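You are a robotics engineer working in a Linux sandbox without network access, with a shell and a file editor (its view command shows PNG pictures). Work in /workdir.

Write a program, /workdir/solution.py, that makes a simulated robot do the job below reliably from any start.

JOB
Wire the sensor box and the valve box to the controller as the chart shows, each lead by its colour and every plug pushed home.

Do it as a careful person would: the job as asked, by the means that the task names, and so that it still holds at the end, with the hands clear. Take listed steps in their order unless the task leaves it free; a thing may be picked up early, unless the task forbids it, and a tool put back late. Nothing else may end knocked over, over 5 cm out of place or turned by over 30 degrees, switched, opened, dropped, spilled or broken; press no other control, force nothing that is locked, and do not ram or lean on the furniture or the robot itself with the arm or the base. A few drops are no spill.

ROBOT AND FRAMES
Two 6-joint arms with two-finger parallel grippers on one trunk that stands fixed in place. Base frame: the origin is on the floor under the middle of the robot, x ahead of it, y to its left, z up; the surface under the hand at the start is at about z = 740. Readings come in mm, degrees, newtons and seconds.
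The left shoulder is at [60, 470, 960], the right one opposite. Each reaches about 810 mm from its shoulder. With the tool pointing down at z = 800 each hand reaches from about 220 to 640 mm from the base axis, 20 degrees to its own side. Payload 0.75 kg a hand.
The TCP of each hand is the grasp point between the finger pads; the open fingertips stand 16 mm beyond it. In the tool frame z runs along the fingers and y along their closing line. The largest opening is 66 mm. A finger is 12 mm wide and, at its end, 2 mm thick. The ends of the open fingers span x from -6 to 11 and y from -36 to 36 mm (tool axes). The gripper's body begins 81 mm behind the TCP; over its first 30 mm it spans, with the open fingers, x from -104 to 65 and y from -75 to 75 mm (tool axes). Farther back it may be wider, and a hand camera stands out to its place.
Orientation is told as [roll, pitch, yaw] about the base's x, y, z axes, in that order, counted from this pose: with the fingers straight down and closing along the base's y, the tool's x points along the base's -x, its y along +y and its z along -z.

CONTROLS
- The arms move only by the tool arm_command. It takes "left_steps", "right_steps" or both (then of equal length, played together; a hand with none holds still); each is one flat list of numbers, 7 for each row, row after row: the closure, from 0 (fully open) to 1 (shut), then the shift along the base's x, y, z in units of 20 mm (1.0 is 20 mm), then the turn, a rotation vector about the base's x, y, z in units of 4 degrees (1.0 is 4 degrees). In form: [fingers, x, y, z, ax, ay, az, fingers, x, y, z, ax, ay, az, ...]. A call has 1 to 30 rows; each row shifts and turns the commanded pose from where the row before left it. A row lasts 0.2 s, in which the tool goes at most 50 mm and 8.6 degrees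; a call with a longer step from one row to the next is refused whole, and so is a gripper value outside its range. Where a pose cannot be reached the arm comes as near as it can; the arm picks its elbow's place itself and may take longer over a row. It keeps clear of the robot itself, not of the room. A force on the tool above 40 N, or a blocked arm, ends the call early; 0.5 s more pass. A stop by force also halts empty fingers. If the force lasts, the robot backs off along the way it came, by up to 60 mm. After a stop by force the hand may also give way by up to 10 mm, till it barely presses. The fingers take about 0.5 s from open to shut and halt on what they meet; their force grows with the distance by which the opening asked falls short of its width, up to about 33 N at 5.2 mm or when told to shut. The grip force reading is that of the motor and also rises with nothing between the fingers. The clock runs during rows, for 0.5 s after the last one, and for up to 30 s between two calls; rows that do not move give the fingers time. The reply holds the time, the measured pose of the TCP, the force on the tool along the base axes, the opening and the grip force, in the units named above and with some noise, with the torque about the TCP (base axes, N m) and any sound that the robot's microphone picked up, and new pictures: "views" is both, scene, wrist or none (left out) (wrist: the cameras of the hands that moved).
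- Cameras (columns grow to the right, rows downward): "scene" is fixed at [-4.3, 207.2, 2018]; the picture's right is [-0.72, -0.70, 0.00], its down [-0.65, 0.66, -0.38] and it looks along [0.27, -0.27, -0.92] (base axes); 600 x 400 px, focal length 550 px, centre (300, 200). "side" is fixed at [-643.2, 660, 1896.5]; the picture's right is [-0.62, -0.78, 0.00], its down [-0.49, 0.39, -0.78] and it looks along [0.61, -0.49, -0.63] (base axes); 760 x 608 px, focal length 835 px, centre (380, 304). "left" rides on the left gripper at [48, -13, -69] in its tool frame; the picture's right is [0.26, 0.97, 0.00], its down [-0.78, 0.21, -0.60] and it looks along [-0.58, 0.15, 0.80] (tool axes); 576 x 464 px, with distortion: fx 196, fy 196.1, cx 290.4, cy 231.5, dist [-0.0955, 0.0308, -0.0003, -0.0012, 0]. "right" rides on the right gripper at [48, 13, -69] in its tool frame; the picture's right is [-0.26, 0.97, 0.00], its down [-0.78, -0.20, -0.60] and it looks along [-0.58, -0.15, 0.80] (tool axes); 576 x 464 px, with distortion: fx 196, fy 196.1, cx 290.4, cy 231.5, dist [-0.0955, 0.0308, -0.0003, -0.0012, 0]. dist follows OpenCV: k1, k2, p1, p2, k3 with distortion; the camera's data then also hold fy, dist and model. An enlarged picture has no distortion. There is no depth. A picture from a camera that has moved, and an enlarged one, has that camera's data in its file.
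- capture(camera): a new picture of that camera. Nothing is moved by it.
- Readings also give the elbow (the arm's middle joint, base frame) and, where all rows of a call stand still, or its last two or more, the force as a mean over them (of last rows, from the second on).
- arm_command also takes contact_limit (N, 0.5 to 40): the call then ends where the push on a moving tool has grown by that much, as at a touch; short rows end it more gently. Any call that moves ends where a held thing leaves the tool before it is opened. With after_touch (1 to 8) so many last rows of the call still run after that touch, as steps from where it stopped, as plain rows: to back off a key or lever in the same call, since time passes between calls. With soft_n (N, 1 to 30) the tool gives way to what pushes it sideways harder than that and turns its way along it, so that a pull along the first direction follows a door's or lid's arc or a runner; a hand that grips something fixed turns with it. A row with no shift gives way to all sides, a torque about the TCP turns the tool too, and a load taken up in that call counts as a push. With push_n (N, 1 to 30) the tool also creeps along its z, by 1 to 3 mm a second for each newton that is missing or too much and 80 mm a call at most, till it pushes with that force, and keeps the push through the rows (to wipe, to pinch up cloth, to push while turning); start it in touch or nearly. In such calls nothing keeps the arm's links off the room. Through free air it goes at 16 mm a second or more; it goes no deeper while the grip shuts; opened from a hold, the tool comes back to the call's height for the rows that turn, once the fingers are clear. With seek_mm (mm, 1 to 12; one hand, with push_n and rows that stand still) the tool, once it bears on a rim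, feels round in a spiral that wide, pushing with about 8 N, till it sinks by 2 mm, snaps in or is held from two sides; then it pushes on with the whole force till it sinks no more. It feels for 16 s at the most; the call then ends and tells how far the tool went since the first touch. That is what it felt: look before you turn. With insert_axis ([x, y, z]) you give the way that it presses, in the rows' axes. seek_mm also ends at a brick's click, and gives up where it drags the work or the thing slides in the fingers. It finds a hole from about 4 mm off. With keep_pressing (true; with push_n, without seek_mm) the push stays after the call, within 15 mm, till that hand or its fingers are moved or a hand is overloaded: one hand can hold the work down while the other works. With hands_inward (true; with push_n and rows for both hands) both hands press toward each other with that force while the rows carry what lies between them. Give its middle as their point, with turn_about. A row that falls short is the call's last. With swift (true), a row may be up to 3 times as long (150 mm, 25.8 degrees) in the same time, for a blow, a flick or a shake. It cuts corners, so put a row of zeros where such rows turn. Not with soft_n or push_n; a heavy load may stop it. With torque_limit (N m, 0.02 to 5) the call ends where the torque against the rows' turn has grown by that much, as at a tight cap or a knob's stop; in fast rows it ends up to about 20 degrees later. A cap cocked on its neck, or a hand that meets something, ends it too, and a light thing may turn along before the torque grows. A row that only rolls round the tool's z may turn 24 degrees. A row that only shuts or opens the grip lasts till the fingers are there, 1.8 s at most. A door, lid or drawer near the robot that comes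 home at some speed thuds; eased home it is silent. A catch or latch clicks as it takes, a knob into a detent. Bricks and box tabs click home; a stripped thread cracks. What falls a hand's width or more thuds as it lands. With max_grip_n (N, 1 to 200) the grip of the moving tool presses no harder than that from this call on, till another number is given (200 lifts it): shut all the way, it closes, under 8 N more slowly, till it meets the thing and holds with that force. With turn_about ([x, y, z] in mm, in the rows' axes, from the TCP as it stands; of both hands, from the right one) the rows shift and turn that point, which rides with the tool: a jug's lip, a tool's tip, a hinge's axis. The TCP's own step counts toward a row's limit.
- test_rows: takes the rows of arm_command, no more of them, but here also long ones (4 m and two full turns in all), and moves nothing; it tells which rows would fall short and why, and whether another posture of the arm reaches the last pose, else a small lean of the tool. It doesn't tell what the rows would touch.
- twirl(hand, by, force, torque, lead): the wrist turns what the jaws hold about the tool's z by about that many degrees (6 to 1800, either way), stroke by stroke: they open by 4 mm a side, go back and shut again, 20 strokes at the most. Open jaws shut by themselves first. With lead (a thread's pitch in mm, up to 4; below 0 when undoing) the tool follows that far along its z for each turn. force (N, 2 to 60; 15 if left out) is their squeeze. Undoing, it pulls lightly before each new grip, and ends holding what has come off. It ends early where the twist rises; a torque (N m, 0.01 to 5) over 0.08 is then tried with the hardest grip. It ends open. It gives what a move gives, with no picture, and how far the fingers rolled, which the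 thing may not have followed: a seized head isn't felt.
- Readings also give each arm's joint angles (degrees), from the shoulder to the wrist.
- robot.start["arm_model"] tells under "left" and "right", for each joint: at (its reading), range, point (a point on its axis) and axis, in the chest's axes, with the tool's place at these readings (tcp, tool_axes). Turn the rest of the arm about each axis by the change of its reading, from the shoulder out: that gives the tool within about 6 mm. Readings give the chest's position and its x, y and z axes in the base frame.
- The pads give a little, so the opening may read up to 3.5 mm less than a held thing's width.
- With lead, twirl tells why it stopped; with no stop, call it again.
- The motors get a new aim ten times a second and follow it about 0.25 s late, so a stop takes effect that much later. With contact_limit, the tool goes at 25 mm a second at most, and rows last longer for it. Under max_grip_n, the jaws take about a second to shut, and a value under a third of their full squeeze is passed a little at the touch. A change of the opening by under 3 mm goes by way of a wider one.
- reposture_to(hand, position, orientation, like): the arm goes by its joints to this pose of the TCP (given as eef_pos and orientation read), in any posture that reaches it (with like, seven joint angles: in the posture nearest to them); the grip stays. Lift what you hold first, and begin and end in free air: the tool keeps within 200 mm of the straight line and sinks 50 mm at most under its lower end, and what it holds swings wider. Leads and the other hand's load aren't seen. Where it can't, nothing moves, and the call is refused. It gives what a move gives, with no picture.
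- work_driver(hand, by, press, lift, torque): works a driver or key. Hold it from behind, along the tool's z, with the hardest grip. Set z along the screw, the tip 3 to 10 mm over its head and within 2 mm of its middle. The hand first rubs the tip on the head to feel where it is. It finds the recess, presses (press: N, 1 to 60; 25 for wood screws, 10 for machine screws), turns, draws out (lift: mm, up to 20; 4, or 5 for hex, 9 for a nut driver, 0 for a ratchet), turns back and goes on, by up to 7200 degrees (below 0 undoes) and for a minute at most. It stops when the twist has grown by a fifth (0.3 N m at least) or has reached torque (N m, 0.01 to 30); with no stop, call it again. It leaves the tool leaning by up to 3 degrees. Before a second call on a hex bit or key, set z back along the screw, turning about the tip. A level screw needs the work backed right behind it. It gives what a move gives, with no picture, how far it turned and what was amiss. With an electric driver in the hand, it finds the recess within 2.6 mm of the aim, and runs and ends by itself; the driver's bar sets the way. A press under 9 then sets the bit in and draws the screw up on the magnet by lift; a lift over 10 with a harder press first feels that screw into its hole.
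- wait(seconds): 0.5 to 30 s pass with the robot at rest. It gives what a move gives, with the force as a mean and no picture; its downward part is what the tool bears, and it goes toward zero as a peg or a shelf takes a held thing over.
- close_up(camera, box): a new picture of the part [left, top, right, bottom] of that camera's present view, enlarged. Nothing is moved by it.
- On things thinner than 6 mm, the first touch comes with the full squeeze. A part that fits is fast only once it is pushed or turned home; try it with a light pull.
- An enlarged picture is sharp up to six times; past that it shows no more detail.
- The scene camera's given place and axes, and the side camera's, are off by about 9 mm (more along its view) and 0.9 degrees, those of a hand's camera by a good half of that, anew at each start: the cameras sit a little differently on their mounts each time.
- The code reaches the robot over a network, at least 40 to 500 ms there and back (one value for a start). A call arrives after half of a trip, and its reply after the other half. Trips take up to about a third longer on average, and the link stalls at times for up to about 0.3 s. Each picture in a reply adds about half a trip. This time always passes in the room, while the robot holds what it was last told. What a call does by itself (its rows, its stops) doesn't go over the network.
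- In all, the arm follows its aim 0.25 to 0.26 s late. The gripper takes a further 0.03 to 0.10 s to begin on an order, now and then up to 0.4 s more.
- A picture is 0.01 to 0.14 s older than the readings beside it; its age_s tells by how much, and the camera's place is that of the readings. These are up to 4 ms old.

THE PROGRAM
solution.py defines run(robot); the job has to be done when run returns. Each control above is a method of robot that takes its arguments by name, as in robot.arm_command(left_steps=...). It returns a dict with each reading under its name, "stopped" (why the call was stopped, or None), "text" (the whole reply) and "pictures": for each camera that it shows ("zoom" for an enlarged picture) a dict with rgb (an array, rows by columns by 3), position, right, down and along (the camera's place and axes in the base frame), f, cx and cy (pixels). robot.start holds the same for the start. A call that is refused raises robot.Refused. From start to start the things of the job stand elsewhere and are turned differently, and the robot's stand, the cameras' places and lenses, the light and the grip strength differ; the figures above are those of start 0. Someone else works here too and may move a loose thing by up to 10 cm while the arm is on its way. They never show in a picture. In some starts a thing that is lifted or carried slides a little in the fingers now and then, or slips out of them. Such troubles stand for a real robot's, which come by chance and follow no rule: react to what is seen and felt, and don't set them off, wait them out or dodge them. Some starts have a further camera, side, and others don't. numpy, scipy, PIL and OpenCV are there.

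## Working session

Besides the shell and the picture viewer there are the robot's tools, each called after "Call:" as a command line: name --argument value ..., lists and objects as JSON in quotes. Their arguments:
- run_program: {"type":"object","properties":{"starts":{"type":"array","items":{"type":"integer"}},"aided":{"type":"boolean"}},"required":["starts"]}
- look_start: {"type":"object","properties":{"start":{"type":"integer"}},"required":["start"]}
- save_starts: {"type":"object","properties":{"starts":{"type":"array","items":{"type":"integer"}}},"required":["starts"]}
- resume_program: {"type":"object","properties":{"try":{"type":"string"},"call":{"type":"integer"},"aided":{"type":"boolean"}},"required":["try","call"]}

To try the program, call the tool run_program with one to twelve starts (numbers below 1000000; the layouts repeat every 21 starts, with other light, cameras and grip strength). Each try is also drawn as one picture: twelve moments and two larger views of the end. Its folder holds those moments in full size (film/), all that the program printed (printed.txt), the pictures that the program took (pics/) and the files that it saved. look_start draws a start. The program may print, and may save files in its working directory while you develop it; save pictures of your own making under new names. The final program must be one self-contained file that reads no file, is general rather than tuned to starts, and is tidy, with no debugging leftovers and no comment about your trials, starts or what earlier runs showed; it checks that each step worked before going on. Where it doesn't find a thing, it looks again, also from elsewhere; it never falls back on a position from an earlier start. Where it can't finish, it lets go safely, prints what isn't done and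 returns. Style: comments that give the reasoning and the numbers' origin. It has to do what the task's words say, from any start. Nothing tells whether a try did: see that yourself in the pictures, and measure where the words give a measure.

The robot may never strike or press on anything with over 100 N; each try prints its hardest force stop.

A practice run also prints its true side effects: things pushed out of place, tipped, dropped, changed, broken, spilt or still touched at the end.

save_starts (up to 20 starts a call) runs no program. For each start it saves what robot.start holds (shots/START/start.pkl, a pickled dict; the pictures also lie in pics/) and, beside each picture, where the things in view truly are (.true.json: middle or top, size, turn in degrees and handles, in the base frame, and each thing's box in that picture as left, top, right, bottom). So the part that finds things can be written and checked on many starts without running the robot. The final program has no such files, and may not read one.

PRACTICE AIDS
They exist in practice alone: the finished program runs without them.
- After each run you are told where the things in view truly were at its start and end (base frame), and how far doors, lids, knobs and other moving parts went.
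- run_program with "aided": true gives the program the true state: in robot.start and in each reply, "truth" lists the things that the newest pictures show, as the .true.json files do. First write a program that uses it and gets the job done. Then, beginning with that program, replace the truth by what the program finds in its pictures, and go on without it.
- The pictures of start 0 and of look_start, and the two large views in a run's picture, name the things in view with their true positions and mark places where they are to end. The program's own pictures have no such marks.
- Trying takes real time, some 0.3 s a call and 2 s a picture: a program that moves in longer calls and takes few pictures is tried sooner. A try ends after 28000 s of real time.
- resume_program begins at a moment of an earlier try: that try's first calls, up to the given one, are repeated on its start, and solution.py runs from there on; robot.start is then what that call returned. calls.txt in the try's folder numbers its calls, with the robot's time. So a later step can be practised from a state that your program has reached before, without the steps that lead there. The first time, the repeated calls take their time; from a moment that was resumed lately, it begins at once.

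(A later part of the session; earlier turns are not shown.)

Call:
run_program --starts '[1,3,7,13]' --aided true

```text
start 1: the program ran to its end; ended at 687 s after 250 calls; force stops 0; side effects: none; picture: runs/011_start1/film.png
truly, at the start (base frame, mm): red lab lead middle [349.0, 183.0, 743.0]; red lab plug middle [428.0, 258.0, 746.0], turned -63.0 degrees; red lab plug middle [456.0, 204.0, 746.0], turned -63.0 degrees; yellow lab lead middle [317.0, 67.0, 743.0]; yellow lab plug middle [402.0, 134.0, 746.0], turned -67.0 degrees; yellow lab plug middle [425.0, 79.0, 746.0], turned -67.0 degrees; green lab lead middle [275.0, -2.0, 744.0]; green lab plug middle [382.0, 12.0, 746.0], turned -99.0 degrees; green lab plug middle [375.0, -49.0, 746.0], turned -97.0 degrees; blue lab lead middle [350.0, -212.0, 743.0]; blue lab plug middle [452.0, -176.0, 746.0], turned -86.0 degrees; blue lab plug middle [455.0, -235.0, 746.0], turned -86.0 degrees
truly, at the end (base frame, mm): red lab lead middle [400.0, 222.0, 757.0]; red lab plug middle [500.0, 290.0, 776.0], turned -90.0 degrees; red lab plug middle [500.0, 152.0, 776.0], turned -90.0 degrees; yellow lab lead middle [402.0, 151.0, 759.0]; yellow lab plug middle [500.0, 240.0, 776.0], turned -90.0 degrees; yellow lab plug middle [500.0, 63.0, 776.0], turned -91.0 degrees; green lab lead middle [406.0, -61.0, 768.0]; green lab plug middle [500.0, 17.0, 776.0], turned -90.0 degrees; green lab plug middle [500.0, -160.0, 776.0], turned -90.0 degrees; blue lab lead middle [398.0, -135.0, 764.0]; blue lab plug middle [500.0, -73.0, 776.0], turned -90.0 degrees; blue lab plug middle [500.0, -210.0, 776.0], turned -90.0 degrees; pressure gauge middle [370.0, 655.0, 765.0], turned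 -90.0 degrees; orange t-shirt middle [439.0, -623.0, 764.0], its own corners (two of the hem, then the upper outer ends) [[371.0, -634.0, 741.0], [396.0, -632.0, 742.0], [472.0, -669.0, 741.0], [364.0, -514.0, 741.0]], the middle of its top edge [485.0, -574.0, 742.0], 21% lying open
[0, 1, 2, 4, 5, 7, 8, 9] 4

start 3: the program ran to its end; ended at 553 s after 248 calls; force stops 0; side effects: none; picture: runs/011_start3/film.png
truly, at the start (base frame, mm): red lab lead middle [325.0, 384.0, 743.0]; red lab plug middle [442.0, 399.0, 746.0], turned -95.0 degrees; red lab plug middle [413.0, 338.0, 746.0], turned -98.0 degrees; yellow lab lead middle [354.0, 262.0, 743.0]; yellow lab plug middle [465.0, 257.0, 746.0], turned -104.0 degrees; yellow lab plug middle [443.0, 213.0, 746.0], turned -105.0 degrees; green lab lead middle [313.0, -47.0, 743.0]; green lab plug middle [386.0, 32.0, 746.0], turned -58.0 degrees; green lab plug middle [418.0, -19.0, 746.0], turned -58.0 degrees; blue lab lead middle [283.0, -159.0, 744.0]; blue lab plug middle [386.0, -124.0, 746.0], turned -86.0 degrees; blue lab plug middle [389.0, -183.0, 746.0], turned -89.0 degrees; wiring chart middle [731.0, -25.0, 873.0], turned -89.0 degrees
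truly, at the end (base frame, mm): red lab lead middle [325.0, 384.0, 743.0]; red lab plug middle [442.0, 399.0, 746.0], turned -95.0 degrees; red lab plug middle [413.0, 338.0, 746.0], turned -98.0 degrees; yellow lab lead middle [354.0, 262.0, 743.0]; yellow lab plug middle [465.0, 257.0, 746.0], turned -104.0 degrees; yellow lab plug middle [443.0, 213.0, 746.0], turned -105.0 degrees; green lab lead middle [402.0, -22.0, 759.0]; green lab plug middle [500.0, 67.0, 776.0], turned -90.0 degrees; green lab plug middle [500.0, -110.0, 776.0], turned -90.0 degrees; blue lab lead middle [399.0, -90.0, 757.0]; blue lab plug middle [500.0, -23.0, 776.0], turned -89.0 degrees; blue lab plug middle [500.0, -160.0, 776.0], turned -91.0 degrees; orange t-shirt middle [439.0, -573.0, 764.0], its own corners (two of the hem, then the upper outer ends) [[371.0, -584.0, 741.0], [396.0, -582.0, 742.0], [472.0, -619.0, 741.0], [364.0, -464.0, 741.0]], the middle of its top edge [485.0, -524.0, 742.0], 21% lying open; pressure gauge middle [370.0, 705.0, 765.0], turned -90.0 degrees
[5, 7, 8, 9] 26

start 7: the program ran to its end; ended at 806 s after 300 calls; force stops 1, the hardest at 40 N; side effects: none; picture: runs/011_start7/film.png
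truly, at the start (base frame, mm): red lab lead middle [242.0, 300.0, 742.0]; red lab plug middle [316.0, 379.0, 746.0], turned -59.0 degrees; red lab plug middle [346.0, 327.0, 746.0], turned -60.0 degrees; yellow lab lead middle [351.0, 309.0, 743.0]; yellow lab plug middle [460.0, 309.0, 746.0], turned -106.0 degrees; yellow lab plug middle [443.0, 251.0, 746.0], turned -106.0 degrees; green lab lead middle [344.0, 27.0, 743.0]; green lab plug middle [441.0, 74.0, 746.0], turned -80.0 degrees; green lab plug middle [451.0, 15.0, 746.0], turned -80.0 degrees; blue lab lead middle [346.0, -94.0, 743.0]; blue lab plug middle [451.0, -64.0, 746.0], turned -90.0 degrees; blue lab plug middle [450.0, -124.0, 746.0], turned -90.0 degrees; wiring chart middle [710.0, 43.0, 873.0], turned -88.0 degrees
truly, at the end (base frame, mm): red lab lead middle [429.0, 280.0, 772.0]; red lab plug middle [500.0, 390.0, 776.0], turned -89.0 degrees; red lab plug middle [500.0, 253.0, 776.0], turned -91.0 degrees; yellow lab lead middle [359.0, 224.0, 743.0]; yellow lab plug middle [462.0, 302.0, 746.0], turned -66.0 degrees; yellow lab plug middle [464.0, 173.0, 746.0], turned -97.0 degrees; green lab lead middle [402.0, 27.0, 758.0]; green lab plug middle [499.0, 117.0, 776.0], turned -89.0 degrees; green lab plug middle [500.0, -60.0, 776.0], turned -91.0 degrees; blue lab lead middle [375.0, -101.0, 751.0]; blue lab plug middle [451.0, -64.0, 746.0], turned -91.0 degrees; blue lab plug middle [500.0, -110.0, 776.0], turned -89.0 degrees; orange t-shirt middle [439.0, -523.0, 764.0], its own corners (two of the hem, then the upper outer ends) [[371.0, -534.0, 741.0], [396.0, -532.0, 742.0], [472.0, -569.0, 741.0], [364.0, -414.0, 741.0]], the middle of its top edge [485.0, -474.0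, 742.0], 21% lying open; pressure gauge middle [370.0, 755.0, 765.0], turned -90.0 degrees
[0, 2, 5, 8, 9] 25

start 13: the program ran to its end; ended at 781 s after 304 calls; force stops 1, the hardest at 40 N; side effects: none; picture: runs/011_start13/film.png
truly, at the start (base frame, mm): red lab lead middle [297.0, 211.0, 743.0]; red lab plug middle [398.0, 251.0, 746.0], turned -84.0 degrees; red lab plug middle [403.0, 191.0, 746.0], turned -84.0 degrees; yellow lab lead middle [317.0, 142.0, 744.0]; yellow lab plug middle [419.0, 103.0, 746.0], turned -127.0 degrees; yellow lab plug middle [383.0, 55.0, 746.0], turned -127.0 degrees; green lab lead middle [359.0, -101.0, 743.0]; green lab plug middle [453.0, -53.0, 746.0], turned -73.0 degrees; green lab plug middle [470.0, -110.0, 746.0], turned -73.0 degrees; blue lab lead middle [270.0, -238.0, 743.0]; blue lab plug middle [349.0, -164.0, 746.0], turned -63.0 degrees; blue lab plug middle [376.0, -218.0, 746.0], turned -63.0 degrees
truly, at the end (base frame, mm): red lab lead middle [418.0, 250.0, 761.0]; red lab plug middle [500.0, 290.0, 776.0], turned -90.0 degrees; red lab plug middle [500.0, 153.0, 776.0], turned -91.0 degrees; yellow lab lead middle [402.0, 160.0, 761.0]; yellow lab plug middle [500.0, 240.0, 776.0], turned -89.0 degrees; yellow lab plug middle [500.0, 62.0, 776.0], turned -90.0 degrees; green lab lead middle [421.0, -52.0, 788.0]; green lab plug middle [500.0, 17.0, 776.0], turned 90.0 degrees; green lab plug middle [500.0, -160.0, 776.0], turned -90.0 degrees; blue lab lead middle [399.0, -139.0, 756.0]; blue lab plug middle [500.0, -72.0, 776.0], turned -91.0 degrees; blue lab plug middle [499.0, -210.0, 775.0], turned -91.0 degrees; pressure gauge middle [370.0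, 655.0, 765.0], turned -90.0 degrees; orange t-shirt middle [439.0, -623.0, 764.0], its own corners (two of the hem, then the upper outer ends) [[371.0, -634.0, 741.0], [396.0, -632.0, 742.0], [472.0, -669.0, 741.0], [364.0, -514.0, 741.0]], the middle of its top edge [485.0, -574.0, 742.0], 21% lying open
[0, 1, 2, 4, 5, 7, 8, 9] 8
```

```bash
cd /workdir; tail -qn1 runs/011_*/log.txt; cat runs/011_*/printed.txt; grep -v 'sight\|STOPPED stopped in row 3' runs/011_start1/log.txt | cut -c1-250 | tail -n +6 | head -70
```

```text
[250] real 935.61 cpu 28.92 pics 73
[304] real 1037.93 cpu 35.38 pics 87
[248] real 698.35 cpu 56.88 pics 117
[300] real 1056.35 cpu 53.24 pics 126
[0, 1, 2, 4, 5, 7, 8, 9] 4
[0, 1, 2, 4, 5, 7, 8, 9] 8
[5, 7, 8, 9] 26
[0, 2, 5, 8, 9] 25
[27] adjust 8.84 206 1.38 [511.62  41.72 774.16  -0.    -0.16   0.12   0.01   0.16  -0.11  -0.  ] [ 1.49  0.67 -0.72 -4.82  1.38 -4.62 -0.9   0.05 -0.48  3.02  1.35 -1.63]
[31] over right {'red': [(456.0, 211.0, 741.0, 27, 88, 0.01)], 'yellow': [(426.0, 84.0, 740.0, 23, 90, 0.0), (402.0, 140.0, 741.0, 22, 88, 0.0)], 'green': [(373.0, -46.0, 743.0, -7, 87, 0.0), (379.0, 16.0, 743.0, -9, 87, 0.0)], 'blue': [(443.0, -171.
[35] over left {'red': [(431.0, 263.0, 738.0, 27, 91, 0.0), (461.0, 208.0, 737.0, 27, 90, 0.0)], 'yellow': [(404.0, 135.0, 739.0, 23, 87, 0.0), (426.0, 78.0, 740.0, 23, 87, 0.24)], 'green': [(379.0, 13.0, 744.0, -9, 89, 0.0), (372.0, -49.0, 743.0, -7
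[35] steps [(0.1, 0), (1.2, 2), (2.8, 1), (1.9, 4), (0.2, 5), (6.6, 8), (4.8, 7), (4.6, 9)]
[35] STEP red 0 left [431.4  263.45 738.03] 25.00
[37] hover red [431.4  263.45 738.03] [([425.0, 259.5, 745.9], 27, 87, 0.0)] [(428, 258, 746, 27, 0), (456, 204, 746, 27, 0)]
[41] down [-0.16 -1.24 -0.7 ] [-2.4  2.   2.2]
[42] grip 10.70
[44] held [(65, 14, 24), (65, 14, 24), (64, 14, 24), (64, 14, 24), (64, 14, 24)]
[44] slip [-1.18 -0.06  0.64 -0.53  0.82 -1.12] rim 0.75 [(471, 288, 774, 1, 1), (457, 210, 746, -2, 0)]
[46] tip [-2.88  0.84 -0.21]
[47] push 14 [14.74  0.35 -1.33] snap 10.60 [(500, 290, 775, 0, 2), (458, 210, 746, -6, 0)]
[52] over left {'red': [(464.0, 217.0, 737.0, -6, 89, 0.0)], 'yellow': [(404.0, 137.0, 740.0, 23, 87, 0.0), (428.0, 80.0, 740.0, 24, 87, 0.07)], 'green': [(380.0, 14.0, 744.0, -9, 87, 0.0), (372.0, -49.0, 743.0, -7, 79, 0.5)], 'blue': [(446.0, -169.0
[52] steps [(1.3, 2), (1.6, 1), (0.6, 4), (0.2, 5), (6.6, 8), (4.9, 7), (4.6, 9)]
[52] STEP green 5 left [380.12  13.55 743.7 ] 25.00
[54] hover green [380.12  13.55 743.7 ] [([379.7, 16.3, 746.4], -9, 87, 0.0)] [(382, 12, 746, -9, -1), (375, -49, 746, -7, 0)]
[56] down [0.09 0.98 0.55] [-3.4  5.8  6.5]
[57] grip 10.70
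[59] held [(50, 13, 23), (51, 13, 24), (50, 13, 23), (51, 13, 24), (50, 13, 23)]
[59] slip [-0.26 -0.07 -0.38  0.05  1.25  0.11] rim 0.56 [(467, 19, 768, 0, -1), (378, -49, 746, -20, 0)]
[61] tip [-3.94 -0.19 -3.24]
[63] tip [-5.6   0.98 -3.39]
[65] tip [-4.7   0.11  1.52]
[66] push 14 [ 8.54 -0.38  4.01] None 10.70 [(494, 19, 781, -2, -10), (386, -58, 746, -40, 0)]
[67] push 18 [16.78 -1.5  -3.6 ] snap 10.80 [(500, 18, 776, -2, 0), (387, -59, 746, -41, 0)]
[72] over left {'red': [(465.0, 216.0, 738.0, -7, 89, 0.0)], 'yellow': [(405.0, 136.0, 740.0, 23, 87, 0.0), (429.0, 79.0, 741.0, 23, 78, 0.01)], 'green': [(386.0, -58.0, 746.0, -41, 76, 0.0)], 'blue': [(446.0, -169.0, 750.0, 1, 83, 0.46), (443.0, -22
[72] steps [(1.3, 2), (1.5, 1), (0.1, 4), (2.6, 8), (5.0, 7), (4.6, 9)]
[72] STEP yellow 4 left [428.72  78.96 741.06] 25.00
[74] hover yellow [428.72  78.96 741.06] [([401.4, 137.8, 746.4], 23, 87, 0.5), ([424.0, 81.4, 747.5], 23, 74, 0.11)] [(402, 134, 746, 23, 0), (425, 79, 746, 23, 0)]
[77] down [-0.11 -1.09  0.77] [-2.8  2.3  1.7]
[78] grip 10.80
[80] held [(64, 13, 23), (64, 13, 23), (64, 13, 23), (65, 13, 24), (64, 13, 23)]
[80] slip [-0.7  -0.05 -0.06 -0.32 -0.7  -0.68] rim 1.00 [(402, 134, 746, 23, 0), (465, 58, 772, 0, 2)]
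[82] tip [-3.76 -0.71 -2.04]
[84] tip [-3.38 -1.71 -0.44]
[85] push 14 [8.55 0.47 3.95] None 10.80 [(402, 134, 746, 22, 0), (494, 64, 780, -3, -9)]
[86] push 18 [15.29  0.21 -2.63] snap 10.90 [(402, 134, 746, 23, 0), (500, 63, 777, -2, -3)]
[91] over left {'red': [(464.0, 216.0, 736.0, -7, 89, 0.0)], 'yellow': [(403.0, 137.0, 739.0, 23, 87, 0.0)], 'green': [(388.0, -61.0, 743.0, -45, 85, 0.0)], 'blue': [(444.0, -168.0, 748.0, 0, 76, 0.47), (443.0, -228.0, 750.0, 1, 89, 0.44)]}
[91] steps [(1.3, 2), (1.6, 1), (2.6, 8), (5.1, 7), (4.5, 9)]
[91] STEP red 2 left [464.22 216.37 735.52] 25.00
[93] hover red [464.22 216.37 735.52] [([454.5, 214.3, 746.1], -6, 87, 0.0)] [(500, 290, 775, 0, 1), (458, 210, 746, -6, 0)]
[93] SETBACK
[96] over left {'red': [(463.0, 214.0, 736.0, -7, 89, 0.0)], 'yellow': [(403.0, 134.0, 739.0, 23, 87, 0.0)], 'green': [(386.0, -62.0, 745.0, -46, 81, 0.0)], 'blue': [(442.0, -170.0, 749.0, 0, 81, 0.49), (443.0, -228.0, 750.0, 1, 89, 0.44)]}
[96] steps [(3.3, 2), (1.4, 1), (2.6, 8), (5.2, 7), (4.7, 9)]
[96] STEP yellow 1 left [403.18 134.47 739.25] 25.00
[98] hover yellow [403.18 134.47 739.25] [([399.5, 134.9, 746.6], 23, 87, 0.0)] [(402, 134, 746, 23, 0), (500, 63, 776, -1, 0)]
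[100] down [-0.45 -0.62  0.42] [-0.9  1.9  2.6]
[101] grip 10.90
[103] held [(60, 14, 22), (60, 14, 22), (49, 3, 19), (60, 14, 22), (60, 14, 22)]
[103] slip [-0.53 -0.03 -0.07 -0.47  0.63 -1.01] rim 0.97 [(468, 235, 776, 2, 1), (500, 63, 776, -1, 0)]
[105] tip [-2.85 -0.87 -0.3 ]
[106] push 14 [14.16  0.14 -1.06] snap 10.80 [(500, 240, 775, 0, 2), (500, 63, 776, -1, 0)]
[111] over left {'red': [(465.0, 215.0, 739.0, -7, 89, 0.0)], 'green': [(389.0, -62.0, 747.0, -48, 80, 0.0)], 'blue': [(446.0, -169.0, 750.0, 1, 54, 0.5), (443.0, -228.0, 750.0, 1, 89, 0.44)]}
[111] steps [(3.0, 2), (2.6, 8), (5.4, 7), (4.6, 9)]
[111] STEP green 8 right [389.39 -61.53 746.5 ] 25.00
[114] hover green [389.39 -61.53 746.5 ] [([389.4, -60.5, 746.0], -48, 80, 0.0)] [(500, 18, 776, 0, 0), (390, -63, 746, -47, 0)]
[119] down [ 0.46 -0.83  0.75] [-2.8 -6.   1.4]
[120] grip 10.80
[122] held [(49, 13, 18), (48, 13, 17), (49, 13, 18), (49, 13, 18), (48, 13, 17)]
[122] slip [ 0.16  0.02 -0.38  0.45  0.94  0.97] rim 0.00 [(500, 18, 776, 0, 0), (476, -160, 778, -1, 0)]
[124] tip [-3.27  0.02  0.76]
[125] push 14 [ 3.66  1.7  -5.09] None 10.80 [(500, 17, 776, 0, 0), (488, -158, 768, 2, 12)]
[127] held [(54, 14, 22), (54, 14, 22), (54, 14, 22), (46, 2, 18), (54, 14, 22)]
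[127] slip [  0.64  -0.01  -0.94  -0.02 -12.53  -0.58] rim 0.38 [(500, 17, 776, 0, 0), (487, -162, 773, 2, 13)]
[129] tip [1.28 3.64 3.91]
[131] tip [1.27 4.39 4.58]
[133] tip [0.94 1.26 8.06]
[134] push 14 [5.25 1.45 3.1 ] None 10.80 [(500, 17, 776, 0, 0), (488, -159, 780, 2, 19)]
[135] push 18 [19.96  3.68 -0.77] None 10.80 [(500, 17, 776, 0, 0), (500, -156, 776, 0, 62)]
[136] push 23 [19.14  3.18  1.35] None 10.80 [(500, 17, 776, 0, 0), (500, -158, 778, 2, 61)]
```

```bash
cd /workdir && wc -l src/*.py && cat build.sh && cat dev_wrap.py
```

```text
  209 src/a_geom.py
  322 src/b_vision.py
  231 src/c_arm.py
  105 src/d_survey.py
  351 src/e_job.py
 1218 total
#!/bin/bash
# build.sh [experiment.py] : dev build with recorder
cd /workdir; cat src/*.py $1 dev_wrap.py > solution.py; python3 -m py_compile solution.py && echo built


# ---- development only: records every call
import pickle as _pk, time as _tm, traceback as _tb
_TXT = []
def note(*a):
    _TXT.append(' '.join(np.array2string(x, precision=2, suppress_small=True, max_line_width=200) if isinstance(x, np.ndarray) else ('%.2f' % x if isinstance(x, float) else str(x)) for x in a))
    _TXT[-1] = '[%d] ' % len(_REC) + _TXT[-1]
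_REC = []
class _Wrap:
    def __init__(s, robot):
        s._r = robot; s.start = robot.start; s.Refused = robot.Refused; s.truth = robot.start.get('truth')
    def __getattr__(s, name):
        def call(**kw):
            r = getattr(s._r, name)(**kw)
            rr = {k: v for k, v in r.items() if k != 'pictures'}
            rr['pictures'] = {c: {k: (cv2.imencode('.png', v, [cv2.IMWRITE_PNG_COMPRESSION, 1])[1] if k == 'rgb' else v) for k, v in p.items()} for c, p in (r.get('pictures') or {}).items()}
            if r.get('truth'): s.truth = r['truth']
            _REC.append((name, kw, rr))
            if r.get('stopped'): note('STOPPED', r['stopped'])
            return r
        return call
_run = run
def run(robot):
    t = _tm.time(); c = _tm.process_time()
    try:
        _run(_Wrap(robot))
    except Exception:
        note(_tb.format_exc()); print(_tb.format_exc()[-600:])
    finally:
        note('real', _tm.time() - t, 'cpu', _tm.process_time() - c, 'pics', sum(len(r[2]['pictures']) for r in _REC))
        open('log.txt', 'w').write('\n'.join(_TXT) + '\n')
        _pk.dump((robot.start, _REC), open('rec.pkl', 'wb'))
def truly(arm, colour):
    return [(*[int(v) for v in t['centre']], int(t['yaw'] + 90), t['tilt'] - 90) for t in (arm.robot.truth or []) if t['name'] == colour + ' lab plug']
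```

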